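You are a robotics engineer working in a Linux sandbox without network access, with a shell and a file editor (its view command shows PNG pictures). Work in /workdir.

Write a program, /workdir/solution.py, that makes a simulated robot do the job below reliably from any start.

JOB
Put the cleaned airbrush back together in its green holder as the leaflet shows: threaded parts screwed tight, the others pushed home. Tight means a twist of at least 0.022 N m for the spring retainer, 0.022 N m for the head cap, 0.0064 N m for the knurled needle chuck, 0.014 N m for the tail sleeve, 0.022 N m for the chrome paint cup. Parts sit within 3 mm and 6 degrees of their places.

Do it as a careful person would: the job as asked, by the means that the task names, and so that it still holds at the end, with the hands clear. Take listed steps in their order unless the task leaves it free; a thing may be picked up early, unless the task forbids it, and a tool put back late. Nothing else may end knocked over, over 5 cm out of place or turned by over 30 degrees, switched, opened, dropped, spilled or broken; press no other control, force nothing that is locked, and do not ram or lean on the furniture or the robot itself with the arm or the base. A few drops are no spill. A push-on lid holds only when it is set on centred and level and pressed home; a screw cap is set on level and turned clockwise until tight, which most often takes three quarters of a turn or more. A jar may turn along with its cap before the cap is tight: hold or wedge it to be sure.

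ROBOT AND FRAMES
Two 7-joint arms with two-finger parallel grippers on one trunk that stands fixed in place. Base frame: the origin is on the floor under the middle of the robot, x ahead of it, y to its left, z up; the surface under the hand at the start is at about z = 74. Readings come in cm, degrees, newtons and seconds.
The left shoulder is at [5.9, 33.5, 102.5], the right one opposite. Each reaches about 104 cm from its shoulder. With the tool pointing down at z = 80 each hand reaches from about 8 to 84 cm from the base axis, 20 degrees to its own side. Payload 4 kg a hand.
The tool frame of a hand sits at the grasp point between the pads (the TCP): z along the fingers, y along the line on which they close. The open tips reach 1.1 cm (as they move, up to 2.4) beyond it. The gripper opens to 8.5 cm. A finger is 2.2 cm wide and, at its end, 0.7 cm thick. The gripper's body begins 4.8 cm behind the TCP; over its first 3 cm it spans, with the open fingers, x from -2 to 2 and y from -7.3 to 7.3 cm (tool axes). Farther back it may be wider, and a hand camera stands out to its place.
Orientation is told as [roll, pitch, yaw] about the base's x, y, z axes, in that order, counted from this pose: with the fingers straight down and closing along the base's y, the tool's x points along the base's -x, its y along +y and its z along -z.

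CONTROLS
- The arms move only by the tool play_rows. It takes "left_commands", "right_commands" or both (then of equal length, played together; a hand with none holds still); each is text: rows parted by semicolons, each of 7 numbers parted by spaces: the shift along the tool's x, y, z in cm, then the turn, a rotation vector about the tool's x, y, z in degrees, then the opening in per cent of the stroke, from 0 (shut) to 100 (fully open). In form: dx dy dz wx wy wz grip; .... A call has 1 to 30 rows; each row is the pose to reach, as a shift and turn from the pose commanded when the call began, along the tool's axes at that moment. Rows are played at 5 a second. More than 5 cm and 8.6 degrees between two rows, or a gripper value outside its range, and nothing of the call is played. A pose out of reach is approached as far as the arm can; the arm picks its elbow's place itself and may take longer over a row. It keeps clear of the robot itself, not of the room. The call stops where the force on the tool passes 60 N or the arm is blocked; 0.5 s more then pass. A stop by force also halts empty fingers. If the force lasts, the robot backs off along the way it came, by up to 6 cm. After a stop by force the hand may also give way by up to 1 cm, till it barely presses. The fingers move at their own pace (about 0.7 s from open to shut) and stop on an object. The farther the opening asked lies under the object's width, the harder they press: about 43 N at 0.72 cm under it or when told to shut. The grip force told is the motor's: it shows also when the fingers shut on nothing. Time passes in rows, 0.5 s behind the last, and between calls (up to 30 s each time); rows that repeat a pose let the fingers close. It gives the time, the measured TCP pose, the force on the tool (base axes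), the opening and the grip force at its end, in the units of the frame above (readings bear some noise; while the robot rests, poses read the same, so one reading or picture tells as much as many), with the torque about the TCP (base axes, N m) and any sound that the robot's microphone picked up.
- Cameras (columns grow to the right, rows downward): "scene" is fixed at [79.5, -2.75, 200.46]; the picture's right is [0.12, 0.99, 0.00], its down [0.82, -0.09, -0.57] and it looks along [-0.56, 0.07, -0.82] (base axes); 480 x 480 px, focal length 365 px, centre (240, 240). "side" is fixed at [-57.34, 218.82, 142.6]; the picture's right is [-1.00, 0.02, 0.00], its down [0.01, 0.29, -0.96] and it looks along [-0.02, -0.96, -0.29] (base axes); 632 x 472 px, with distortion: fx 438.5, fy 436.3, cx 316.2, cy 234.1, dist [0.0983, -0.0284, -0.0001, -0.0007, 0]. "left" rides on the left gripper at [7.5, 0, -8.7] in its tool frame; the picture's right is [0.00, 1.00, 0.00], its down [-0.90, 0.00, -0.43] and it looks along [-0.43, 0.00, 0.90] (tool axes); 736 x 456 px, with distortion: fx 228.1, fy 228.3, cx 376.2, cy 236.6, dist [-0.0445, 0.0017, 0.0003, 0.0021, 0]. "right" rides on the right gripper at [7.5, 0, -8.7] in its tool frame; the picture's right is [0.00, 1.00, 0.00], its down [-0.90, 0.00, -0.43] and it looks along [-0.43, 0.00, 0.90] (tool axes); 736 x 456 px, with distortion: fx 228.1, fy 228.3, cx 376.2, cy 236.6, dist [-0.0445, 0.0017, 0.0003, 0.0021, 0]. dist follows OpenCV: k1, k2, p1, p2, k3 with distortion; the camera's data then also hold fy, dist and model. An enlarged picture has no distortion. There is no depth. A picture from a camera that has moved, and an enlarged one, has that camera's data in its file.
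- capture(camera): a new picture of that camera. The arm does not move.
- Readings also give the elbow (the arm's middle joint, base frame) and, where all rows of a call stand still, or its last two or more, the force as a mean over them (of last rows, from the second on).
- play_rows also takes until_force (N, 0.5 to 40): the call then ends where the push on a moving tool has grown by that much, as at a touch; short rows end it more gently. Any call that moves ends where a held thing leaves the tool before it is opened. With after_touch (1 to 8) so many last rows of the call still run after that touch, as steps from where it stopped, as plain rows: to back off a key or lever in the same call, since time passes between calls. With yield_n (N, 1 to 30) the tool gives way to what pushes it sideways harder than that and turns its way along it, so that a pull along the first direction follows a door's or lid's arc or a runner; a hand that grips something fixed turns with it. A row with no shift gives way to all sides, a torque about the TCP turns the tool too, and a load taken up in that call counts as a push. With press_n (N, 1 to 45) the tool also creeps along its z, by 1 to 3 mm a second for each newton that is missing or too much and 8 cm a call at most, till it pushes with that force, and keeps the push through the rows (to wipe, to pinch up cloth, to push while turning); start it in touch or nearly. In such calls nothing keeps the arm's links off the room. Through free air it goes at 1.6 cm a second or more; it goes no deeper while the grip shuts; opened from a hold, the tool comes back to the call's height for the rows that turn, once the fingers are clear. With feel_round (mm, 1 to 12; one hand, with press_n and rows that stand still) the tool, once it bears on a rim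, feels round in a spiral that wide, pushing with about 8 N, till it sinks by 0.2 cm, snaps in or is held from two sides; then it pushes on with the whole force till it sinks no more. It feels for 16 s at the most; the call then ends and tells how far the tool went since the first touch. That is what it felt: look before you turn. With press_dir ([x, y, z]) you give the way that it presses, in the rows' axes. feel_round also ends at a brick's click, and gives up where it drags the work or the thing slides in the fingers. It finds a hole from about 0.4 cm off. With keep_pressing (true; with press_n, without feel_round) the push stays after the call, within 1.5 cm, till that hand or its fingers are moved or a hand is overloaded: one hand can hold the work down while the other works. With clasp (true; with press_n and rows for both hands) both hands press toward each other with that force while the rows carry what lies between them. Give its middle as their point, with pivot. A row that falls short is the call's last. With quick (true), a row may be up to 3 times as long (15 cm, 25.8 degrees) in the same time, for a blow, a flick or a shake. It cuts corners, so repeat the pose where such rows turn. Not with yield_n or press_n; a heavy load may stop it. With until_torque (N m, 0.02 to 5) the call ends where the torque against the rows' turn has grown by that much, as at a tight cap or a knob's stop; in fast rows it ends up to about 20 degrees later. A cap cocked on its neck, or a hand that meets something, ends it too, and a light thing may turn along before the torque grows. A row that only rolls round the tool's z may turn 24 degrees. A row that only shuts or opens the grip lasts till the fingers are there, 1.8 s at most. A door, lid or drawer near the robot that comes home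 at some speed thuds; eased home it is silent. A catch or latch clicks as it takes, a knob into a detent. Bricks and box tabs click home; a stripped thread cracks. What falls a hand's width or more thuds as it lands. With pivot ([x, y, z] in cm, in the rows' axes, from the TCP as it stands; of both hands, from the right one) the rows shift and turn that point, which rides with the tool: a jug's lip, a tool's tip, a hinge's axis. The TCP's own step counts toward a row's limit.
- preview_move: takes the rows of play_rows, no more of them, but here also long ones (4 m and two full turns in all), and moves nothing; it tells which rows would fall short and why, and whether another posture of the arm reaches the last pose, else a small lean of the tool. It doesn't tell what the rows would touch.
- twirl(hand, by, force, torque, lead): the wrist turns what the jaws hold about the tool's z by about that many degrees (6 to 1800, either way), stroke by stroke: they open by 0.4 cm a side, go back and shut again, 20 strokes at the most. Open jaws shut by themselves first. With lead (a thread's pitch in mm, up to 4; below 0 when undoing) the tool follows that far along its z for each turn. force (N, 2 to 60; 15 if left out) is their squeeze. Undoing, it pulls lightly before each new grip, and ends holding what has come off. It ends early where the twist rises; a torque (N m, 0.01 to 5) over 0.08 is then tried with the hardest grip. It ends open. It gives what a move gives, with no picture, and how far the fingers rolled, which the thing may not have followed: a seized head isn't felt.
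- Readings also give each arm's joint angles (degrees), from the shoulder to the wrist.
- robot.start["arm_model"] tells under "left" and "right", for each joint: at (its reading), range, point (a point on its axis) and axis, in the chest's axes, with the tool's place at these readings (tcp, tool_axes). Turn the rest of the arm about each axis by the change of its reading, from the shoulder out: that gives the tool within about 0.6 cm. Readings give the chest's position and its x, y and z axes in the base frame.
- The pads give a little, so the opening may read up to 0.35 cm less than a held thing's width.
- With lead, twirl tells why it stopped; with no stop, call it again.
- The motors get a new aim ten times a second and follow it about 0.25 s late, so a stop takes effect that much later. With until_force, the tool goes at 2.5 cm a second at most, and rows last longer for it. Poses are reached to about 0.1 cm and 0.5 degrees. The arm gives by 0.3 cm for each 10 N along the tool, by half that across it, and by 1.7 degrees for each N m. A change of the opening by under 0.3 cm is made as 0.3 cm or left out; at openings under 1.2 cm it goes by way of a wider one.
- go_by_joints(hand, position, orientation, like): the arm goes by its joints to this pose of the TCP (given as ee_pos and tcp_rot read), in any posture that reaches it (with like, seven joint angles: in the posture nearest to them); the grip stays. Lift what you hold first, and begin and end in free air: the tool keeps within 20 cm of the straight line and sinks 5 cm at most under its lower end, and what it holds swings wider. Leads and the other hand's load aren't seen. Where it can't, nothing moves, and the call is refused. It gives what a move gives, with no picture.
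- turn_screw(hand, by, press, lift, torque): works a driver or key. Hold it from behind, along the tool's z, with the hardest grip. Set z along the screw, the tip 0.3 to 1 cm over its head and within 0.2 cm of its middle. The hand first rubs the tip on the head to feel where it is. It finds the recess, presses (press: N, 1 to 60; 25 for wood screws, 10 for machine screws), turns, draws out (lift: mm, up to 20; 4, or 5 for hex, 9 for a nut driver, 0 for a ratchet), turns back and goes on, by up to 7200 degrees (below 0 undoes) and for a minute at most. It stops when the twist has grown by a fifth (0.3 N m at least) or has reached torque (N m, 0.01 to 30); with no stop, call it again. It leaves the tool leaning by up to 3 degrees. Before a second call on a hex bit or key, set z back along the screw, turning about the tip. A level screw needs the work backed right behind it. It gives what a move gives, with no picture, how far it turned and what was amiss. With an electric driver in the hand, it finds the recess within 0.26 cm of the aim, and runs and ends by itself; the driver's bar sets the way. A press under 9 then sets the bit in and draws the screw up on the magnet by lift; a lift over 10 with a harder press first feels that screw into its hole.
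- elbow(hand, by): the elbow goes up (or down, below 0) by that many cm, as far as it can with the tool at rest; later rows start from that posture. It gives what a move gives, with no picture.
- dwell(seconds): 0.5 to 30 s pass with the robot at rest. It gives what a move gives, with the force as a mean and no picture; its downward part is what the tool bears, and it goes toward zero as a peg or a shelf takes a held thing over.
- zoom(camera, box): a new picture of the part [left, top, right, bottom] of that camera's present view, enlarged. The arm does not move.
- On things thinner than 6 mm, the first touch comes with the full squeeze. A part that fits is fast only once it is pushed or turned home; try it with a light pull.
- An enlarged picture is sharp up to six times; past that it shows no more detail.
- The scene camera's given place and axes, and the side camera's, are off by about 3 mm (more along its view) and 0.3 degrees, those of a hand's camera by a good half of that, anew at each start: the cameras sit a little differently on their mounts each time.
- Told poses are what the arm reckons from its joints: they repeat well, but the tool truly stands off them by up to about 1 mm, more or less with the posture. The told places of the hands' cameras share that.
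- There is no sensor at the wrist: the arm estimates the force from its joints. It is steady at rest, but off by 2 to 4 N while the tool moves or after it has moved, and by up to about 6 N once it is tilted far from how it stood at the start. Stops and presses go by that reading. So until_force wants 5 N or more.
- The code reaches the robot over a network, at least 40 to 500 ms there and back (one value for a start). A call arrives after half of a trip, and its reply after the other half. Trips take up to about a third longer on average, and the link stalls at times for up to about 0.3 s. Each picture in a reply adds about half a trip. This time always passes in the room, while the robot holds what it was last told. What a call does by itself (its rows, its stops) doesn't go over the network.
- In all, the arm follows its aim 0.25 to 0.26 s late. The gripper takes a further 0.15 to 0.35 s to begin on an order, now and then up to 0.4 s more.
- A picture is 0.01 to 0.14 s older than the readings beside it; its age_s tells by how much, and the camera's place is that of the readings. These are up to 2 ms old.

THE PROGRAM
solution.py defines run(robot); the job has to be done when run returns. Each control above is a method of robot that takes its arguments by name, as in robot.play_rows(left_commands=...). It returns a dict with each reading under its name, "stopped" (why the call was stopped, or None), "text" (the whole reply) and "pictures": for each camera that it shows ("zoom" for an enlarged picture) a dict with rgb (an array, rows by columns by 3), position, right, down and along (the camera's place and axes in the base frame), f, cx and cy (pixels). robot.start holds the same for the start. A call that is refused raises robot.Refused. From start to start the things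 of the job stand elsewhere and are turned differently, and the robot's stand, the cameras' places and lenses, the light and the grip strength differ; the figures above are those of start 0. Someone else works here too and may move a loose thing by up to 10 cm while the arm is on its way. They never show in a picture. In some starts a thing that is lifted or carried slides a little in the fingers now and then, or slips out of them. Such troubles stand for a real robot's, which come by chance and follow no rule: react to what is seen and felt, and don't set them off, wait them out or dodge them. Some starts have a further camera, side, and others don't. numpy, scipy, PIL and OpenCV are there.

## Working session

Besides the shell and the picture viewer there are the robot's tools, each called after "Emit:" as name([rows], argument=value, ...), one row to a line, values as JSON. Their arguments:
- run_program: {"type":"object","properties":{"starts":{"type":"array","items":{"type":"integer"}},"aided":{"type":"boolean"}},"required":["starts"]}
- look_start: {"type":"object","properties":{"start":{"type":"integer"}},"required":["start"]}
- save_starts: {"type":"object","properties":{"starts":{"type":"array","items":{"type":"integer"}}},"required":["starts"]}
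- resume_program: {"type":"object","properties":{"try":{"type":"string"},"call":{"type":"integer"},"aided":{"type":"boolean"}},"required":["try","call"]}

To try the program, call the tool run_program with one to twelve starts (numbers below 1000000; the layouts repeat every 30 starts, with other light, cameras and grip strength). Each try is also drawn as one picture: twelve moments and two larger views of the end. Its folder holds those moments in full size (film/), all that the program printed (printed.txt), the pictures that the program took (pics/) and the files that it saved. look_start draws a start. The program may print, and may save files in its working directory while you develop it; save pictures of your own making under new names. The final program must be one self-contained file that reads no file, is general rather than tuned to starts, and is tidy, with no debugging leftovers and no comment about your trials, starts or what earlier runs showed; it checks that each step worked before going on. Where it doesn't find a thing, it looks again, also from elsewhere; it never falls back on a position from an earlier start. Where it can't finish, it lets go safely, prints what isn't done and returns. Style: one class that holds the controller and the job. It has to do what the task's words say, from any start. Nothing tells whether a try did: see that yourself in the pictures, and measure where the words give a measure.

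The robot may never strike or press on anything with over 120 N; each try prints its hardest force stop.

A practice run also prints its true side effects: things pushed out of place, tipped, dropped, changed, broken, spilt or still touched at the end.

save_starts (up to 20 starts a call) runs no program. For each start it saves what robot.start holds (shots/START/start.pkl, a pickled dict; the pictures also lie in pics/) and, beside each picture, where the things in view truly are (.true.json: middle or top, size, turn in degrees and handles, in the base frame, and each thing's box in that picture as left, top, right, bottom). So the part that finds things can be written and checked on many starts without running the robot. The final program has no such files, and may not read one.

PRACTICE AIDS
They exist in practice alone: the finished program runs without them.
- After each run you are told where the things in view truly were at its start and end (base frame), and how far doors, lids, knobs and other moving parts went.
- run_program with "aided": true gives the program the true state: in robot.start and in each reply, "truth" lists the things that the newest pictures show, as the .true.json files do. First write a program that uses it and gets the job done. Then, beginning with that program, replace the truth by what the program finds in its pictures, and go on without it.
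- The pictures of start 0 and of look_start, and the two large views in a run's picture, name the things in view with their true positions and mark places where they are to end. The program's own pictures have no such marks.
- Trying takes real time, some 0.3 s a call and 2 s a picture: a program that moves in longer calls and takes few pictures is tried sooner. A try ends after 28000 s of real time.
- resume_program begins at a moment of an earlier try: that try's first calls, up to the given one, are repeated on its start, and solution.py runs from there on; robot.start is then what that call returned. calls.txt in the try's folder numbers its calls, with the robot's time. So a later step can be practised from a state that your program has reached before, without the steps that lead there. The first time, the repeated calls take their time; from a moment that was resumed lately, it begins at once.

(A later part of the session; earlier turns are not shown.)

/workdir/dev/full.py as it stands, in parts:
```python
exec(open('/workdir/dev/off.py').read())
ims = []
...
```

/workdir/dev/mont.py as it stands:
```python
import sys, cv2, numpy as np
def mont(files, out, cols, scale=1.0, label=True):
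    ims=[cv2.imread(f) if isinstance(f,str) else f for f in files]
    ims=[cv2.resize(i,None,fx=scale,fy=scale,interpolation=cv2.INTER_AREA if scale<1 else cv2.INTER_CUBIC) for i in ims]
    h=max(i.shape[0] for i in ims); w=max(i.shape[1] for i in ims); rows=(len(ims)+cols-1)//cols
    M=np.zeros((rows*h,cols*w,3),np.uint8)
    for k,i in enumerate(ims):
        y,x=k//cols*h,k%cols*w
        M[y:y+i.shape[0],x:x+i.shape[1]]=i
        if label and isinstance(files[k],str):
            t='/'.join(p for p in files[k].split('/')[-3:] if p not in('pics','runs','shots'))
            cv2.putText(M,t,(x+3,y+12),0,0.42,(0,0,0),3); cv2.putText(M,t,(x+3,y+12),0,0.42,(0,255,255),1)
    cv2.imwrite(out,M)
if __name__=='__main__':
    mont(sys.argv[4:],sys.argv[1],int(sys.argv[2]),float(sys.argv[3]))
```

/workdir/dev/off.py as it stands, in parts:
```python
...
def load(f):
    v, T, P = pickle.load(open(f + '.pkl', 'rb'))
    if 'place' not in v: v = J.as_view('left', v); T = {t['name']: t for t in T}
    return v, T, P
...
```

Emit:
run_program(starts=[0,1,2,3,4,5,7,10,12,13,16,18], aided=true)

```text
start 0: the program ran to its end; ended at 955 s after 479 calls; force stops 0; side effects: none; picture: runs/056_start0/film.png
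truly, at the start (base frame, cm): airbrush holder middle [44.7, -6.0, 78.5], turned -172.0 degrees; bare airbrush barrel middle [32.7, -6.8, 75.5], turned 0.0 degrees; return spring middle [46.5, -18.0, 77.0], turned -90.0 degrees; trigger button middle [32.5, -18.0, 77.1], turned -90.0 degrees; needle tube middle [39.5, -18.0, 77.1], turned -90.0 degrees; spring retainer middle [32.5, -25.0, 76.9], turned -90.0 degrees; brass nozzle middle [36.0, 5.0, 77.3], turned -90.0 degrees; head cap middle [44.0, 5.0, 77.2], turned -90.0 degrees; long needle middle [39.5, -31.9, 80.8], turned -90.0 degrees; knurled needle chuck middle [39.5, -25.0, 77.1], turned -90.0 degrees; tail sleeve middle [46.5, -25.0, 77.7], turned -90.0 degrees; chrome paint cup middle [27.1, -8.5, 75.4], turned -174.0 degrees; paint cup lid middle [30.4, 20.1, 75.8], turned -154.0 degrees; airbrush leaflet middle [69.0, -12.2, 87.3], turned -87.0 degrees; orange t-shirt middle [67.3, -60.2, 77.6], its own corners (two of the hem, then the upper outer ends) [[67.8, -68.1, 74.5], [66.9, -60.9, 74.5], [77.1, -55.2, 74.5], [59.6, -65.7, 74.5]], the middle of its top edge [69.6, -51.8, 74.9], 21% lying open; shirt basket middle [68.2, -60.5, 77.5], turned 0.0 degrees
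truly, at the end (base frame, cm): airbrush holder middle [30.3, 2.1, 78.5], turned -96.0 degrees; bare airbrush barrel middle [30.4, 2.5, 80.6], turned 135.0 degrees; return spring middle [46.5, -18.0, 77.0], turned -90.0 degrees; trigger button middle [32.5, -18.0, 77.1], turned -90.0 degrees; needle tube middle [39.5, -18.0, 77.1], turned -90.0 degrees; spring retainer middle [32.5, -25.0, 76.9], turned -90.0 degrees; head cap middle [44.0, 5.0, 77.2], turned -90.0 degrees; long needle middle [39.5, -32.0, 80.8], turned -90.0 degrees; knurled needle chuck middle [39.5, -25.0, 77.1], turned -90.0 degrees; tail sleeve middle [46.5, -25.0, 77.7], turned -90.0 degrees; chrome paint cup middle [30.5, 4.2, 84.6], turned 107.0 degrees; paint cup lid middle [30.5, 4.2, 86.7], turned 125.0 degrees; airbrush board middle [42.0, -6.5, 76.7], turned -90.0 degrees; airbrush leaflet middle [69.0, -12.2, 87.3], turned -87.0 degrees
Trouble: the nozzle isn't on the barrel.
Trouble: the cup is not where it was.
done ['cup', 'lid']

start 1: the program ran to its end; ended at 1017 s after 568 calls; force stops 0; side effects: none; picture: runs/056_start1/film.png
truly, at the start (base frame, cm): airbrush holder middle [41.8, 2.0, 78.5], turned -165.0 degrees; bare airbrush barrel middle [30.7, 3.5, 75.5], turned -1.0 degrees; return spring middle [44.2, -8.1, 77.0], turned -91.0 degrees; trigger button middle [30.2, -7.7, 77.1], turned -91.0 degrees; needle tube middle [37.2, -7.9, 77.1], turned -91.0 degrees; spring retainer middle [30.0, -14.7, 76.9], turned -91.0 degrees; brass nozzle middle [34.3, 15.2, 77.3], turned -91.0 degrees; head cap middle [42.3, 15.0, 77.2], turned -91.0 degrees; long needle middle [36.8, -21.8, 80.8], turned -91.0 degrees; knurled needle chuck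 middle [37.0, -14.9, 77.1], turned -91.0 degrees; tail sleeve middle [44.0, -15.1, 77.7], turned -91.0 degrees; chrome paint cup middle [37.7, 16.9, 76.0], turned -126.0 degrees; paint cup lid middle [27.6, 16.8, 75.8], turned -146.0 degrees; airbrush board middle [40.0, 3.5, 76.7], turned -91.0 degrees; airbrush leaflet middle [71.9, 2.7, 87.3], turned -85.0 degrees
truly, at the end (base frame, cm): airbrush holder middle [28.7, 12.7, 78.5], turned -96.0 degrees; bare airbrush barrel middle [28.7, 13.2, 80.6], turned 105.0 degrees; return spring middle [45.1, -7.8, 77.0], turned -90.0 degrees; trigger button middle [35.8, -9.9, 75.4], turned 43.0 degrees; needle tube middle [28.1, 6.1, 76.1], turned 19.0 degrees; spring retainer middle [31.1, -14.7, 76.9], turned -90.0 degrees; brass nozzle middle [29.1, 17.7, 82.0], turned -6.0 degrees; head cap middle [42.8, 15.2, 77.2], turned -90.0 degrees; long needle middle [28.1, 7.7, 81.3], turned 172.0 degrees; knurled needle chuck middle [31.4, -2.2, 75.3], turned 136.0 degrees; tail sleeve middle [45.1, -14.8, 77.7], turned -90.0 degrees; chrome paint cup middle [45.4, 30.4, 76.1], turned -125.0 degrees; paint cup lid middle [40.8, 34.8, 75.8], turned -135.0 degrees; airbrush board middle [40.7, 3.7, 76.7], turned -90.0 degrees; airbrush leaflet middle [71.9, 2.7, 87.3], turned -85.0 degrees
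Trouble: the tube isn't on the barrel.
Trouble: no hand can move the tube.
Trouble: the tube is not where it was.
Trouble: the fingers meet 0.00 cm on the needle, not 0.14.
Trouble: no hand can move the needle.
Trouble: no hand can move the needle.
Trouble: the chuck has left the fingers.
Trouble: no hand can move the chuck.
Trouble: no hand can move the chuck.
done ['nozzle']

start 2: the program ran to its end; ended at 300 s after 152 calls; force stops 0; side effects: none; picture: runs/056_start2/film.png
truly, at the start (base frame, cm): airbrush holder middle [50.2, -6.7, 78.5], turned -44.0 degrees; bare airbrush barrel middle [37.3, -4.0, 75.5], turned 0.0 degrees; return spring middle [51.1, -15.1, 77.0], turned -90.0 degrees; trigger button middle [37.1, -15.2, 77.1], turned -90.0 degrees; needle tube middle [44.1, -15.2, 77.1], turned -90.0 degrees; spring retainer middle [37.2, -22.2, 76.9], turned -90.0 degrees; brass nozzle middle [40.5, 7.8, 77.3], turned -90.0 degrees; head cap middle [48.5, 7.8, 77.2], turned -90.0 degrees; long needle middle [44.1, -29.1, 80.8], turned -90.0 degrees; knurled needle chuck middle [44.2, -22.2, 77.1], turned -90.0 degrees; tail sleeve middle [51.2, -22.1, 77.7], turned -90.0 degrees; chrome paint cup middle [58.8, 8.6, 76.0], turned -101.0 degrees; paint cup lid middle [55.4, 16.6, 75.8], turned -109.0 degrees; airbrush board middle [46.6, -3.7, 76.7], turned -90.0 degrees; airbrush leaflet middle [75.1, -8.8, 87.3], turned -94.0 degrees
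truly, at the end (base frame, cm): airbrush holder middle [53.7, -3.5, 78.5], turned 0.0 degrees; bare airbrush barrel middle [44.1, 1.0, 75.5], turned 58.0 degrees; return spring middle [51.1, -15.1, 77.0], turned -90.0 degrees; trigger button middle [37.1, -15.2, 77.1], turned -90.0 degrees; needle tube middle [44.1, -15.2, 77.1], turned -90.0 degrees; spring retainer middle [37.2, -22.2, 76.9], turned -90.0 degrees; brass nozzle middle [40.5, 7.8, 77.3], turned -90.0 degrees; head cap middle [48.5, 7.8, 77.2], turned -90.0 degrees; long needle middle [44.1, -29.1, 80.8], turned -90.0 degrees; knurled needle chuck middle [44.2, -22.2, 77.1], turned -90.0 degrees; tail sleeve middle [51.2, -22.1, 77.7], turned -90.0 degrees; chrome paint cup middle [58.8, 8.6, 76.1], turned -101.0 degrees; paint cup lid middle [55.4, 16.6, 75.8], turned -109.0 degrees; airbrush board middle [46.6, -3.7, 76.7], turned -90.0 degrees; airbrush leaflet middle [75.1, -8.8, 87.3], turned -94.0 degrees; orange t-shirt middle [72.3, -60.2, 77.6], its own corners (two of the hem, then the upper outer ends) [[72.8, -68.1, 74.5], [71.9, -60.9, 74.5], [82.1, -55.2, 74.5], [64.6, -65.7, 74.5]], the middle of its top edge [74.6, -51.8, 74.9], 21% lying open
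Trouble: stopped (right hand): the held thing left the tool; the commanded pose is now the measured one.
While backing off: the barrel has left the fingers.
Trouble: the left hand can't reach its aim.
While backing off: the left hand can't reach its aim.
Trouble: no hand can move the barrel.
While backing off: the left hand can't reach its aim.
Trouble: no hand can move the barrel.
done []

start 3: the program ran to its end; ended at 1232 s after 505 calls; force stops 0; side effects: none; picture: runs/056_start3/film.png
truly, at the start (base frame, cm): airbrush holder middle [46.3, 8.5, 78.5], turned 168.0 degrees; bare airbrush barrel middle [32.7, 8.2, 75.5], turned 0.0 degrees; return spring middle [46.5, -3.0, 77.0], turned -90.0 degrees; trigger button middle [32.5, -3.0, 77.1], turned -90.0 degrees; needle tube middle [39.5, -3.0, 77.1], turned -90.0 degrees; spring retainer middle [32.5, -10.0, 76.9], turned -90.0 degrees; head cap middle [44.0, 20.0, 77.2], turned -90.0 degrees; long needle middle [39.4, -16.9, 80.8], turned -90.0 degrees; knurled needle chuck middle [39.5, -10.0, 77.1], turned -90.0 degrees; tail sleeve middle [46.5, -10.0, 77.7], turned -90.0 degrees; chrome paint cup middle [29.6, 1.4, 76.0], turned 19.0 degrees; paint cup lid middle [25.8, 16.4, 75.4], turned -92.0 degrees; airbrush board middle [42.0, 8.5, 76.7], turned -90.0 degrees; airbrush leaflet middle [70.4, 7.6, 87.3], turned -90.0 degrees
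truly, at the end (base frame, cm): airbrush holder middle [30.2, 17.3, 78.5], turned -95.0 degrees; bare airbrush barrel middle [30.3, 17.8, 80.6], turned 92.0 degrees; return spring middle [46.5, -3.0, 77.0], turned -90.0 degrees; trigger button middle [32.5, -3.0, 77.1], turned -90.0 degrees; needle tube middle [39.5, -3.0, 77.1], turned -90.0 degrees; spring retainer middle [32.5, -10.0, 76.9], turned -90.0 degrees; head cap middle [44.0, 20.0, 77.2], turned -90.0 degrees; long needle middle [39.5, -16.9, 80.8], turned -90.0 degrees; knurled needle chuck middle [39.5, -10.0, 77.1], turned -90.0 degrees; tail sleeve middle [46.5, -10.0, 77.7], turned -90.0 degrees; chrome paint cup middle [30.5, 19.5, 84.6], turned -99.0 degrees; paint cup lid middle [30.5, 19.5, 86.7], turned 99.0 degrees; airbrush board middle [42.0, 8.5, 76.7], turned -90.0 degrees; airbrush leaflet middle [70.4, 7.6, 87.3], turned -90.0 degrees
done ['nozzle', 'cup', 'lid']

start 4: the program ran to its end; ended at 949 s after 389 calls; force stops 0; side effects: none; picture: runs/056_start4/film.png
truly, at the start (base frame, cm): airbrush holder middle [47.1, -6.1, 78.5], turned 28.0 degrees; bare airbrush barrel middle [32.7, -6.8, 75.5], turned 0.0 degrees; return spring middle [46.5, -18.0, 77.0], turned -90.0 degrees; trigger button middle [32.5, -18.0, 77.1], turned -90.0 degrees; needle tube middle [39.5, -18.0, 77.1], turned -90.0 degrees; spring retainer middle [32.5, -25.0, 76.9], turned -90.0 degrees; brass nozzle middle [36.0, 5.0, 77.3], turned -90.0 degrees; head cap middle [44.0, 5.0, 77.2], turned -90.0 degrees; long needle middle [39.5, -31.9, 80.8], turned -90.0 degrees; knurled needle chuck middle [39.5, -25.0, 77.1], turned -90.0 degrees; tail sleeve middle [46.5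, -25.0, 77.7], turned -90.0 degrees; chrome paint cup middle [29.7, 16.6, 76.0], turned 140.0 degrees; paint cup lid middle [25.0, 8.0, 75.0], turned 67.0 degrees; airbrush board middle [42.0, -6.5, 76.7], turned -90.0 degrees; airbrush leaflet middle [71.1, -7.5, 87.3], turned -83.0 degrees
truly, at the end (base frame, cm): airbrush holder middle [30.3, 2.4, 78.5], turned -94.0 degrees; bare airbrush barrel middle [30.4, 2.8, 80.6], turned 95.0 degrees; return spring middle [46.5, -18.0, 77.0], turned -90.0 degrees; trigger button middle [32.5, -18.0, 77.1], turned -90.0 degrees; needle tube middle [39.5, -18.0, 77.1], turned -90.0 degrees; spring retainer middle [32.5, -25.0, 76.9], turned -90.0 degrees; brass nozzle middle [36.0, 5.0, 77.3], turned -104.0 degrees; head cap middle [44.0, 5.0, 77.2], turned -90.0 degrees; long needle middle [39.5, -31.9, 80.8], turned -90.0 degrees; knurled needle chuck middle [39.5, -25.0, 77.1], turned -90.0 degrees; tail sleeve middle [46.5, -25.0, 77.7], turned -90.0 degrees; chrome paint cup middle [30.5, 4.5, 84.6], turned -115.0 degrees; paint cup lid middle [43.7, -11.0, 75.9], turned -131.0 degrees; airbrush board middle [42.0, -6.5, 76.7], turned -90.0 degrees; airbrush leaflet middle [71.1, -7.5, 87.3], turned -83.0 degrees; orange t-shirt middle [67.3, -60.2, 77.6], its own corners (two of the hem, then the upper outer ends) [[67.8, -68.1, 74.5], [66.9, -60.9, 74.5], [77.1, -55.2, 74.5], [59.6, -65.7, 74.5]], the middle of its top edge [69.6, -51.8, 74.9], 21% lying open
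Trouble: the fingers meet 0.44 cm on the nozzle, not 0.74.
Trouble: the fingers meet 0.00 cm on the lid, not 1.20.
Trouble: the fingers meet 0.00 cm on the lid, not 1.20.
Trouble: the lid has left the fingers.
done ['cup']

start 5: the program ran to its end; ended at 960 s after 434 calls; force stops 0; side effects: none; picture: runs/056_start5/film.png
truly, at the start (base frame, cm): airbrush holder middle [54.7, -6.9, 78.5], turned -68.0 degrees; bare airbrush barrel middle [42.7, -6.8, 75.5], turned 0.0 degrees; trigger button middle [42.5, -18.0, 77.1], turned -90.0 degrees; needle tube middle [49.5, -18.0, 77.1], turned -90.0 degrees; spring retainer middle [42.5, -25.0, 76.9], turned -90.0 degrees; head cap middle [54.0, 5.0, 77.2], turned -90.0 degrees; long needle middle [49.5, -31.9, 80.8], turned -90.0 degrees; knurled needle chuck middle [49.5, -25.0, 77.1], turned -90.0 degrees; tail sleeve middle [56.5, -25.0, 77.7], turned -90.0 degrees; chrome paint cup middle [59.6, 6.7, 76.0], turned -111.0 degrees; paint cup lid middle [46.7, 14.0, 76.0], turned -154.0 degrees; airbrush board middle [52.0, -6.5, 76.7], turned -90.0 degrees; airbrush leaflet middle [79.6, -0.9, 87.3], turned -96.0 degrees
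truly, at the end (base frame, cm): airbrush holder middle [40.3, 1.6, 78.5], turned -94.0 degrees; bare airbrush barrel middle [40.3, 2.1, 80.6], turned 97.0 degrees; return spring middle [56.9, -19.1, 77.0], turned -89.0 degrees; trigger button middle [42.4, -15.2, 75.4], turned -129.0 degrees; needle tube middle [49.9, -19.2, 77.1], turned -89.0 degrees; spring retainer middle [53.9, -6.8, 75.7], turned -135.0 degrees; brass nozzle middle [46.1, 3.8, 77.3], turned -89.0 degrees; head cap middle [54.1, 3.9, 77.2], turned -89.0 degrees; long needle middle [50.2, -33.3, 80.8], turned -89.0 degrees; knurled needle chuck middle [50.0, -26.2, 77.1], turned -89.0 degrees; tail sleeve middle [58.2, -6.2, 75.5], turned 130.0 degrees; chrome paint cup middle [59.6, 5.6, 76.1], turned -118.0 degrees; paint cup lid middle [56.9, 19.2, 75.8], turned -152.0 degrees; airbrush board middle [52.3, -7.7, 76.7], turned -89.0 degrees; airbrush leaflet middle [79.6, -0.9, 87.3], turned -96.0 degrees
Trouble: the seat of the retainer doesn't show.
Trouble: the seat of the retainer doesn't show.
Trouble: the seat of the retainer doesn't show.
Trouble: the seat of the tail doesn't show.
Trouble: the seat of the tail doesn't show.
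Trouble: the seat of the tail doesn't show.
done []

start 7: the program ran to its end; ended at 1039 s after 477 calls; force stops 0; side effects: none; picture: runs/056_start7/film.png
truly, at the start (base frame, cm): airbrush holder middle [43.0, -11.5, 78.5], turned -90.0 degrees; bare airbrush barrel middle [32.7, -11.8, 75.5], turned 0.0 degrees; return spring middle [46.5, -23.0, 77.0], turned -90.0 degrees; trigger button middle [32.5, -23.0, 77.1], turned -90.0 degrees; needle tube middle [39.5, -23.0, 77.1], turned -90.0 degrees; spring retainer middle [32.5, -30.0, 76.9], turned -90.0 degrees; brass nozzle middle [36.0, 0.0, 77.3], turned -90.0 degrees; head cap middle [44.0, 0.0, 77.2], turned -90.0 degrees; long needle middle [39.5, -36.9, 80.8], turned -90.0 degrees; knurled needle chuck middle [39.5, -30.0, 77.1], turned -90.0 degrees; tail sleeve middle [46.5, -30.0, 77.7], turned -90.0 degrees; chrome paint cup middle [41.3, 6.8, 76.0], turned 75.0 degrees; paint cup lid middle [53.5, -14.4, 75.8], turned -143.0 degrees; airbrush board middle [42.0, -11.5, 76.7], turned -90.0 degrees; airbrush leaflet middle [70.2, -2.8, 87.3], turned -98.0 degrees; orange t-shirt middle [67.3, -65.2, 77.6], its own corners (two of the hem, then the upper outer ends) [[67.8, -73.1, 74.5], [66.9, -65.9, 74.5], [77.1, -60.2, 74.5], [59.6, -70.7, 74.5]], the middle of its top edge [69.6, -56.8, 74.9], 21% lying open
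truly, at the end (base frame, cm): airbrush holder middle [30.5, -2.8, 78.5], turned -94.0 degrees; bare airbrush barrel middle [30.5, -2.3, 80.6], turned 86.0 degrees; return spring middle [46.5, -23.1, 77.0], turned -90.0 degrees; trigger button middle [43.6, -11.6, 75.9], turned -45.0 degrees; needle tube middle [39.5, -23.1, 77.1], turned -90.0 degrees; spring retainer middle [32.5, -30.1, 76.9], turned -90.0 degrees; head cap middle [32.4, 4.1, 75.5], turned 167.0 degrees; long needle middle [39.5, -37.0, 80.8], turned -90.0 degrees; knurled needle chuck middle [39.5, -30.1, 77.1], turned -90.0 degrees; tail sleeve middle [46.5, -30.1, 77.7], turned -90.0 degrees; chrome paint cup middle [41.3, 6.8, 76.1], turned 77.0 degrees; paint cup lid middle [46.9, 15.3, 75.8], turned -134.0 degrees; airbrush board middle [42.0, -11.6, 76.7], turned -90.0 degrees; airbrush leaflet middle [70.2, -2.8, 87.3], turned -98.0 degrees
Trouble: the barrel doesn't go into the holder.
Trouble: the nozzle isn't on the barrel.
Trouble: the cap isn't on the barrel.
Trouble: the cap is not where it was.
Trouble: the cap is not where it was.
done []

start 10: the program ran to its end; ended at 1001 s after 477 calls; force stops 0; side effects: none; picture: runs/056_start10/film.png
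truly, at the start (base frame, cm): airbrush holder middle [45.8, -3.1, 78.5], turned 93.0 degrees; bare airbrush barrel middle [32.7, -1.8, 75.5], turned 0.0 degrees; return spring middle [46.5, -13.0, 77.0], turned -90.0 degrees; trigger button middle [32.5, -13.0, 77.1], turned -90.0 degrees; needle tube middle [39.5, -13.0, 77.1], turned -90.0 degrees; spring retainer middle [32.5, -20.0, 76.9], turned -90.0 degrees; brass nozzle middle [36.0, 10.0, 77.3], turned -90.0 degrees; head cap middle [44.0, 10.0, 77.2], turned -90.0 degrees; long needle middle [39.5, -26.9, 80.8], turned -90.0 degrees; knurled needle chuck middle [39.5, -20.0, 77.1], turned -90.0 degrees; tail sleeve middle [46.5, -20.0, 77.7], turned -90.0 degrees; chrome paint cup middle [37.7, 23.9, 76.0], turned 126.0 degrees; paint cup lid middle [24.1, 12.6, 74.9], turned 173.0 degrees; airbrush leaflet middle [69.9, -3.7, 87.3], turned -98.0 degrees; airbrush board middle [42.0, -1.5, 76.7], turned -90.0 degrees
truly, at the end (base frame, cm): airbrush holder middle [30.3, 7.0, 78.5], turned -94.0 degrees; bare airbrush barrel middle [30.3, 7.5, 80.6], turned 82.0 degrees; return spring middle [46.5, -13.0, 77.0], turned -90.0 degrees; trigger button middle [32.5, -13.0, 77.1], turned -90.0 degrees; needle tube middle [39.5, -13.0, 77.1], turned -90.0 degrees; spring retainer middle [32.5, -20.0, 76.9], turned -90.0 degrees; head cap middle [44.0, 10.0, 77.2], turned -90.0 degrees; long needle middle [39.5, -26.9, 80.8], turned -90.0 degrees; knurled needle chuck middle [39.5, -20.0, 77.1], turned -90.0 degrees; tail sleeve middle [46.5, -20.0, 77.7], turned -90.0 degrees; chrome paint cup middle [30.4, 9.2, 84.6], turned -108.0 degrees; paint cup lid middle [30.4, 9.2, 86.7], turned -105.0 degrees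; airbrush board middle [42.0, -1.5, 76.7], turned -90.0 degrees; airbrush leaflet middle [69.9, -3.7, 87.3], turned -98.0 degrees
Trouble: the nozzle isn't on the barrel.
done ['cup', 'lid']

start 12: the program ran to its end; ended at 647 s after 363 calls; force stops 0; side effects: none; picture: runs/056_start12/film.png
truly, at the start (base frame, cm): airbrush holder middle [55.8, -5.3, 78.5], turned -131.0 degrees; bare airbrush barrel middle [42.7, -6.8, 75.5], turned 0.0 degrees; return spring middle [56.5, -18.0, 77.0], turned -90.0 degrees; trigger button middle [42.5, -18.0, 77.1], turned -90.0 degrees; needle tube middle [49.5, -18.0, 77.1], turned -90.0 degrees; spring retainer middle [42.5, -25.0, 76.9], turned -90.0 degrees; brass nozzle middle [46.0, 5.0, 77.3], turned -90.0 degrees; head cap middle [54.0, 5.0, 77.2], turned -90.0 degrees; long needle middle [49.5, -31.9, 80.8], turned -90.0 degrees; knurled needle chuck middle [49.5, -25.0, 77.1], turned -90.0 degrees; tail sleeve middle [56.5, -25.0, 77.7], turned -90.0 degrees; chrome paint cup middle [39.3, -17.9, 76.0], turned -36.0 degrees; paint cup lid middle [38.5, 3.2, 75.8], turned 173.0 degrees; airbrush board middle [52.0, -6.5, 76.7], turned -90.0 degrees; airbrush leaflet middle [80.5, -2.8, 87.3], turned -82.0 degrees
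truly, at the end (base frame, cm): airbrush holder middle [40.3, 2.4, 78.5], turned -94.0 degrees; bare airbrush barrel middle [40.3, 2.9, 80.6], turned 90.0 degrees; return spring middle [56.5, -18.0, 77.0], turned -90.0 degrees; trigger button middle [42.5, -18.0, 77.1], turned -90.0 degrees; needle tube middle [49.5, -18.0, 77.1], turned -90.0 degrees; spring retainer middle [42.5, -25.0, 76.9], turned -90.0 degrees; brass nozzle middle [46.0, 5.0, 77.3], turned -92.0 degrees; head cap middle [54.0, -6.4, 76.0], turned -45.0 degrees; long needle middle [49.5, -31.9, 80.8], turned -90.0 degrees; knurled needle chuck middle [49.5, -25.0, 77.1], turned -90.0 degrees; tail sleeve middle [56.5, -25.0, 77.7], turned -90.0 degrees; chrome paint cup middle [57.2, 20.2, 76.0], turned -35.0 degrees; paint cup lid middle [51.8, 24.6, 75.8], turned 172.0 degrees; airbrush board middle [52.0, -6.5, 76.7], turned -90.0 degrees; airbrush leaflet middle [80.5, -2.8, 87.3], turned -82.0 degrees; orange t-shirt middle [77.3, -60.2, 77.6], its own corners (two of the hem, then the upper outer ends) [[77.8, -68.1, 74.5], [76.9, -60.9, 74.5], [87.1, -55.2, 74.5], [69.6, -65.7, 74.5]], the middle of its top edge [79.6, -51.8, 74.9], 21% lying open
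Trouble: no hand can move the cup.
Trouble: the fingers meet 0.51 cm on the nozzle, not 0.74.
Trouble: a camera doesn't show the airbrush clearly.
Trouble: a camera doesn't show the airbrush clearly.
Trouble: a camera doesn't show the airbrush clearly.
done []

start 13: the program ran to its end; ended at 954 s after 544 calls; force stops 0; side effects: none; picture: runs/056_start13/film.png
truly, at the start (base frame, cm): airbrush holder middle [42.4, 4.4, 78.5], turned -89.0 degrees; bare airbrush barrel middle [32.1, 3.9, 75.5], turned 1.0 degrees; return spring middle [46.0, -7.1, 77.0], turned -89.0 degrees; trigger button middle [32.0, -7.3, 77.1], turned -89.0 degrees; needle tube middle [39.0, -7.2, 77.1], turned -89.0 degrees; spring retainer middle [32.2, -14.3, 76.9], turned -89.0 degrees; brass nozzle middle [35.2, 15.7, 77.3], turned -89.0 degrees; head cap middle [43.2, 15.9, 77.2], turned -89.0 degrees; long needle middle [39.2, -21.1, 80.8], turned -89.0 degrees; knurled needle chuck middle [39.2, -14.2, 77.1], turned -89.0 degrees; tail sleeve middle [46.2, -14.1, 77.7], turned -89.0 degrees; chrome paint cup middle [48.3, 22.2, 76.0], turned 26.0 degrees; paint cup lid middle [29.1, 19.1, 75.8], turned -178.0 degrees; airbrush board middle [41.4, 4.3, 76.7], turned -89.0 degrees; airbrush leaflet middle [69.8, 4.5, 87.3], turned -93.0 degrees
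truly, at the end (base frame, cm): airbrush holder middle [29.6, 12.6, 78.5], turned -93.0 degrees; bare airbrush barrel middle [29.6, 13.1, 80.6], turned 78.0 degrees; return spring middle [46.4, -7.0, 77.0], turned -89.0 degrees; trigger button middle [32.0, -2.9, 75.4], turned 155.0 degrees; needle tube middle [39.4, -7.2, 77.1], turned 8.0 degrees; spring retainer middle [32.6, -14.4, 76.9], turned -89.0 degrees; brass nozzle middle [30.0, 18.0, 82.0], turned -4.0 degrees; head cap middle [43.4, 15.9, 77.2], turned -89.0 degrees; long needle middle [28.5, 4.7, 75.8], turned -140.0 degrees; knurled needle chuck middle [30.0, 7.3, 77.1], turned -97.0 degrees; tail sleeve middle [46.6, -14.0, 77.7], turned -89.0 degrees; chrome paint cup middle [48.5, 22.3, 76.1], turned 27.0 degrees; paint cup lid middle [45.9, 31.4, 75.8], turned -178.0 degrees; airbrush board middle [41.7, 4.4, 76.7], turned -89.0 degrees; airbrush leaflet middle [69.8, 4.5, 87.3], turned -93.0 degrees
Trouble: the nozzle isn't on the barrel.
Trouble: the tube has left the fingers.
Trouble: no hand can move the tube.
Trouble: no hand can move the tube.
Trouble: the fingers meet 0.00 cm on the needle, not 0.14.
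Trouble: no hand can move the needle.
Trouble: no hand can move the needle.
Trouble: the chuck isn't on the barrel.
Trouble: no hand can move the chuck.
Trouble: no hand can move the chuck.
done []

start 16: the program ran to its end; ended at 1123 s after 589 calls; force stops 0; side effects: none; picture: runs/056_start16/film.png
truly, at the start (base frame, cm): airbrush holder middle [42.8, -8.8, 78.5], turned 132.0 degrees; bare airbrush barrel middle [31.0, -10.2, 75.5], turned -3.0 degrees; return spring middle [44.2, -22.0, 77.0], turned -93.0 degrees; trigger button middle [30.2, -21.4, 77.1], turned -93.0 degrees; needle tube middle [37.2, -21.7, 77.1], turned -93.0 degrees; spring retainer middle [29.9, -28.4, 76.9], turned -93.0 degrees; brass nozzle middle [34.8, 1.4, 77.3], turned -93.0 degrees; head cap middle [42.8, 1.1, 77.2], turned -93.0 degrees; long needle middle [36.5, -35.6, 80.8], turned -93.0 degrees; knurled needle chuck middle [36.9, -28.7, 77.1], turned -93.0 degrees; tail sleeve middle [43.9, -29.0, 77.7], turned -93.0 degrees; chrome paint cup middle [49.9, -18.3, 76.0], turned 134.0 degrees; paint cup lid middle [51.1, 12.4, 75.8], turned -57.0 degrees; airbrush board middle [40.2, -10.3, 76.7], turned -93.0 degrees; airbrush leaflet middle [71.2, -15.4, 87.3], turned -80.0 degrees
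truly, at the end (base frame, cm): airbrush holder middle [29.2, -0.6, 78.4], turned -95.0 degrees; bare airbrush barrel middle [29.1, -0.1, 80.5], turned 175.0 degrees; return spring middle [45.8, -21.6, 77.0], turned -91.0 degrees; trigger button middle [31.8, -21.4, 77.1], turned -49.0 degrees; needle tube middle [38.8, -21.5, 77.1], turned -91.0 degrees; spring retainer middle [27.9, -4.5, 76.9], turned -135.0 degrees; brass nozzle middle [35.6, 1.6, 77.3], turned -91.0 degrees; head cap middle [43.6, 1.4, 77.2], turned -91.0 degrees; long needle middle [38.6, -35.4, 80.8], turned -91.0 degrees; knurled needle chuck middle [38.7, -28.5, 77.1], turned -91.0 degrees; tail sleeve middle [43.4, -10.0, 77.7], turned 131.0 degrees; chrome paint cup middle [46.5, 17.3, 76.1], turned 135.0 degrees; paint cup lid middle [51.5, 13.0, 75.8], turned -56.0 degrees; airbrush board middle [41.4, -10.0, 76.7], turned -91.0 degrees; airbrush leaflet middle [71.2, -15.4, 87.3], turned -80.0 degrees
Trouble: the retainer isn't on the barrel.
Trouble: the retainer is not where it was.
Trouble: the retainer is not where it was.
Trouble: the fingers meet 0.00 cm on the tail, not 1.32.
Trouble: the holder is not where it was.
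Trouble: not to be found: holder.
done []

start 18: the program ran to its end; ended at 1008 s after 490 calls; force stops 0; side effects: ab body is still touched; picture: runs/056_start18/film.png
truly, at the start (base frame, cm): airbrush holder middle [59.4, 1.1, 78.5], turned -77.0 degrees; bare airbrush barrel middle [47.6, 0.3, 75.5], turned 0.0 degrees; return spring middle [61.4, -11.0, 77.0], turned -90.0 degrees; trigger button middle [47.4, -10.9, 77.1], turned -90.0 degrees; needle tube middle [54.4, -10.9, 77.1], turned -90.0 degrees; spring retainer middle [47.3, -17.9, 76.9], turned -90.0 degrees; brass nozzle middle [50.9, 12.1, 77.3], turned -90.0 degrees; head cap middle [58.9, 12.0, 77.2], turned -90.0 degrees; long needle middle [54.3, -24.9, 80.8], turned -90.0 degrees; knurled needle chuck middle [54.3, -17.9, 77.1], turned -90.0 degrees; tail sleeve middle [61.3, -18.0, 77.7], turned -90.0 degrees; chrome paint cup middle [64.4, 21.3, 76.0], turned -170.0 degrees; paint cup lid middle [53.6, 18.4, 75.8], turned -17.0 degrees; airbrush board middle [56.9, 0.6, 76.7], turned -90.0 degrees; airbrush leaflet middle [85.0, 2.8, 87.3], turned -94.0 degrees
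truly, at the end (base frame, cm): airbrush holder middle [45.4, 9.3, 78.5], turned -94.0 degrees; bare airbrush barrel middle [45.4, 9.7, 80.6], turned 5.0 degrees; trigger button middle [50.3, -11.2, 75.9], turned -165.0 degrees; needle tube middle [45.2, 6.6, 82.1], turned -4.0 degrees; spring retainer middle [48.2, -17.9, 76.9], turned -89.0 degrees; head cap middle [59.3, 12.2, 77.2], turned -89.0 degrees; long needle middle [55.4, -24.8, 80.8], turned -89.0 degrees; knurled needle chuck middle [45.0, 4.4, 82.1], turned 176.0 degrees; tail sleeve middle [62.2, -17.7, 77.7], turned -89.0 degrees; chrome paint cup middle [64.6, 21.5, 76.1], turned -171.0 degrees; paint cup lid middle [62.0, 27.8, 75.8], turned -13.0 degrees; airbrush board middle [57.5, 0.7, 76.7], turned -89.0 degrees; airbrush leaflet middle [85.0, 2.8, 87.3], turned -94.0 degrees
Trouble: the lid is not where it was.
Trouble: the nozzle isn't on the barrel.
Trouble: the needle is not where it was.
Trouble: no hand can move the needle.
Trouble: no hand can move the needle.
done ['tube']
```

```bash
cd /workdir; for n in 0 1 2 3 4 7 10 12 13 18; do grep -h "EXP" runs/056_start$n/log.txt | sed 's/^ *//; s/EXP //' | cut -c1-150 | sed "s/^/$n /"; grep -A14 "enter left nozzle" runs/056_start$n/log.txt >/dev/null; done; grep -h "leant on" runs/056_*/log.txt | sed 's/^ *//' | cut -c1-100 | head -20
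```

```text
0 #232 step before at 0.059 -0.009 short 0.88 F 0.0 lat 0.0 0.0 w 0.71 [30.33  3.06 83.99] False true [30.8, 10.1, 82.1] y-3 t90
0 #237 step 3 at 0.023 -0.017 short 0.66 F 5.1 lat 1.0 -0.4 w 0.71 [30.33  2.97 83.97] False true [30.6, 8.1, 82.0] y-6 t90
0 #241 step 6 at 0.024 -0.019 short 0.64 F 7.8 lat 0.6 0.1 w 0.71 [30.32  2.95 83.97] False true [30.6, 8.1, 82.0] y-6 t90
0 #244 step 10 at 0.017 0.001 short 0.60 F 10.1 lat 0.3 0.6 w 0.71 [30.32  2.91 83.98] False true [30.6, 8.1, 82.1] y-6 t90
0 #248 step 14 at 0.002 0.054 short 0.50 F 15.9 lat -1.0 3.8 w 0.71 [30.3   2.84 84.  ] False true [30.6, 8.0, 82.1] y-5 t90
0 #252 step 18 at 0.043 0.049 short 0.42 F 18.5 lat -2.7 3.6 w 0.71 [30.29  2.82 84.  ] False true [30.6, 7.9, 82.1] y-8 t92
0 #261 step 22 at 0.076 -0.157 short -0.50 F 19.7 lat -1.3 0.1 w 0.69 [30.33  2.56 84.03] False true [30.6, 7.3, 81.8] y-36 t130
1 #242 feel before at -0.012 0.003 short 0.93 F 0.0 lat 0.0 0.0 w 0.72 [28.63 13.38 84.31] False true [29.1, 18.5, 82.0] y-5 t87
1 #245 feel felt at -0.218 0.116 short 0.11 F 7.0 lat -0.8 0.6 w 0.68 [28.48 13.15 84.44] False true [28.9, 17.8, 82.1] y-5 t95
1 #249 feel 10 at -0.236 0.118 short 0.03 F 13.3 lat 1.0 0.4 w 0.68 [28.43 13.1  84.43] False true [28.8, 17.7, 82.1] y-5 t95
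1 #253 feel 14 at -0.236 0.108 short -0.02 F 15.7 lat 0.9 0.9 w 0.68 [28.41 13.05 84.41] False true [28.8, 17.6, 82.1] y-5 t95
1 #257 feel 18 at -0.246 0.098 short -0.08 F 18.3 lat 0.9 1.6 w 0.68 [28.4  12.99 84.41] False true [28.8, 17.6, 82.1] y-5 t95
1 #261 feel 22 at -0.279 0.128 short -0.37 F 22.2 lat -0.0 3.3 w 0.68 [28.38 12.93 84.41] True true [28.8, 17.3, 82.1] y-5 t95
3 #216 feel before at -0.019 0.002 short 0.87 F 0.0 lat 0.0 0.0 w 0.72 [30.18 18.01 83.9 ] False true [30.5, 23.4, 82.0] y-4 t90
3 #219 feel felt at -0.020 0.060 short -0.05 F 8.3 lat 0.1 -0.5 w 0.67 [30.15 17.74 83.97] False true [30.5, 22.5, 82.1] y-5 t99
3 #222 feel 10 at -0.028 0.066 short -0.08 F 12.0 lat 1.0 -1.0 w 0.67 [30.13 17.71 83.97] False true [30.4, 22.5, 82.2] y-5 t99
3 #225 feel 14 at -0.041 0.067 short -0.10 F 14.6 lat 0.7 -0.0 w 0.67 [30.12 17.69 83.96] False true [30.4, 22.4, 82.1] y-5 t99
3 #229 feel 18 at -0.037 0.067 short -0.16 F 18.9 lat -0.3 1.0 w 0.67 [30.11 17.65 83.97] False true [30.4, 22.4, 82.1] y-5 t99
3 #234 feel 22 at -0.027 0.067 short -0.38 F 22.7 lat -1.0 0.4 w 0.67 [30.1  17.49 83.95] False true [30.4, 22.2, 82.2] y-5 t98
7 #207 feel before at 0.050 -0.038 short 0.85 F 0.0 lat 0.0 0.0 w 0.71 [30.72 -1.86 83.87] False true [31.2, 5.2, 82.1] y-4 t90
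7 #210 feel felt at 0.046 -0.011 short 0.56 F 8.7 lat -2.2 0.9 w 0.71 [30.73 -2.   83.89] False true [30.9, 2.9, 82.0] y-12 t96
7 #213 feel 10 at 0.061 0.006 short 0.55 F 11.6 lat -4.0 -0.5 w 0.71 [30.74 -2.01 83.9 ] False true [30.9, 2.9, 82.0] y-13 t95
7 #217 feel 14 at 0.085 0.016 short 0.49 F 16.1 lat -4.8 0.2 w 0.71 [30.76 -2.05 83.9 ] False true [30.9, 2.9, 82.0] y-13 t96
7 #220 feel 18 at 0.109 0.029 short 0.44 F 18.3 lat -5.1 0.7 w 0.71 [30.77 -2.1  83.91] False true [30.9, 2.8, 82.1] y-13 t96
7 #225 feel 22 at 0.153 -0.011 short 0.24 F 22.2 lat -3.4 1.6 w 0.71 [30.78 -2.21 83.91] False true [30.9, 2.7, 82.0] y-18 t101
10 #219 yield before at 0.041 -0.010 short 0.86 F 0.0 lat 0.0 0.0 w 0.70 [30.21  7.97 83.89] False true [30.5, 13.1, 82.0] y-3 t90
10 #223 yield yielded at 0.017 0.044 short 0.48 F 10.7 lat 0.6 0.7 w 0.70 [30.16  7.73 83.9 ] False true [30.4, 12.8, 82.1] y-12 t93
10 #226 yield 14 at 0.028 0.042 short 0.46 F 14.4 lat -0.5 2.7 w 0.70 [30.17  7.71 83.9 ] False true [30.5, 12.8, 82.1] y-12 t93
10 #230 yield 18 at -0.002 0.043 short 0.36 F 18.3 lat -0.9 3.3 w 0.70 [30.16  7.62 83.9 ] False true [30.4, 12.7, 82.1] y-11 t94
10 #239 yield 22 at 0.041 -0.198 short -0.53 F 19.7 lat -1.7 -0.7 w 0.67 [30.18  7.36 83.88] False true [30.4, 12.2, 81.7] y-33 t119
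13 #194 step before at 0.040 0.019 short 0.90 F 0.0 lat 0.0 0.0 w 0.68 [29.54 13.55 83.98] False true [29.9, 18.9, 82.0] y-4 t90
13 #198 step 3 at 0.023 0.049 short 0.60 F 3.0 lat 0.2 0.7 w 0.68 [29.55 13.51 83.98] False true [29.9, 18.7, 82.0] y-4 t90
13 #203 step 6 at -0.013 0.068 short 0.46 F 6.7 lat 0.5 1.7 w 0.68 [29.53 13.45 84.  ] False true [29.9, 18.5, 82.0] y-4 t90
13 #206 step 10 at 0.000 0.068 short 0.42 F 10.1 lat -0.4 2.7 w 0.68 [29.52 13.43 84.01] False true [29.9, 18.4, 82.1] y-4 t90
13 #209 step 14 at 0.020 0.068 short 0.34 F 14.5 lat -1.9 3.5 w 0.68 [29.49 13.39 83.99] False true [29.9, 18.4, 82.1] y-4 t90
13 #213 step 18 at -0.027 0.077 short 0.22 F 18.4 lat -1.7 4.3 w 0.68 [29.46 13.33 84.  ] False true [29.8, 18.3, 82.1] y-4 t90
13 #224 step 22 at 0.082 -0.131 short -0.53 F 23.5 lat -1.7 1.0 w 0.68 [29.55 13.03 84.02] False true [29.9, 17.8, 81.8] y-5 t109
18 #234 spin before at 0.020 -0.017 short 0.89 F 0.0 lat 0.0 0.0 w 0.72 [45.13 10.14 83.84] False true [45.5, 17.2, 82.0] y-4 t90
18 #239 spin spun at 0.023 -0.018 short 0.46 F 7.5 lat -0.7 -0.6 w 0.68 [45.13 10.03 83.84] False true [45.5, 15.1, 82.0] y-10 t95
18 #243 spin 10 at 0.014 -0.017 short 0.44 F 10.1 lat -1.1 0.1 w 0.68 [45.12 10.01 83.84] False true [45.5, 15.0, 82.0] y-10 t95
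18 #246 spin 14 at 0.025 -0.028 short 0.43 F 15.1 lat -2.2 1.4 w 0.68 [45.12  9.97 83.81] False true [45.5, 15.0, 82.0] y-10 t95
18 #252 spin 18 at 0.032 -0.028 short 0.25 F 18.3 lat -2.2 1.8 w 0.68 [45.11  9.81 83.82] False true [45.5, 14.8, 82.0] y-11 t95
18 #257 spin 22 at 0.061 0.001 short 0.04 F 22.4 lat -2.9 2.3 w 0.72 [45.15  9.65 83.81] False true [45.5, 14.7, 82.0] y-13 t97
```

```bash
cd /workdir; cat > /tmp/v1.py <<'E'
exec(open('/workdir/dev/off.py').read())
ims = []
for n, ks in ((0, (0, 1, 4, 5)), (13, (0, 1, 2, 5)), (1, (0, 1, 4, 5))):
    for c in 'wo':
        for k in ks:
            v = pickle.load(open(f'runs/056_start{n}/{c}{k}.pkl', 'rb'))[0]
            im = v['rgb'][:, :, ::-1]; h, w = im.shape[:2]; s = 110 if c == 'w' else 80
            im = cv2.resize(im[h // 2 - s:h // 2 + s, w // 2 - s:w // 2 + s], (250, 250), interpolation=cv2.INTER_CUBIC)
            cv2.putText(im, f'{n} {c}{k}', (4, 14), 0, .5, (0, 255, 255)); ims.append(im)
mont(ims, 'v/a.png', 8)
E
python3 /tmp/v1.py
```

```text
(no output)
```

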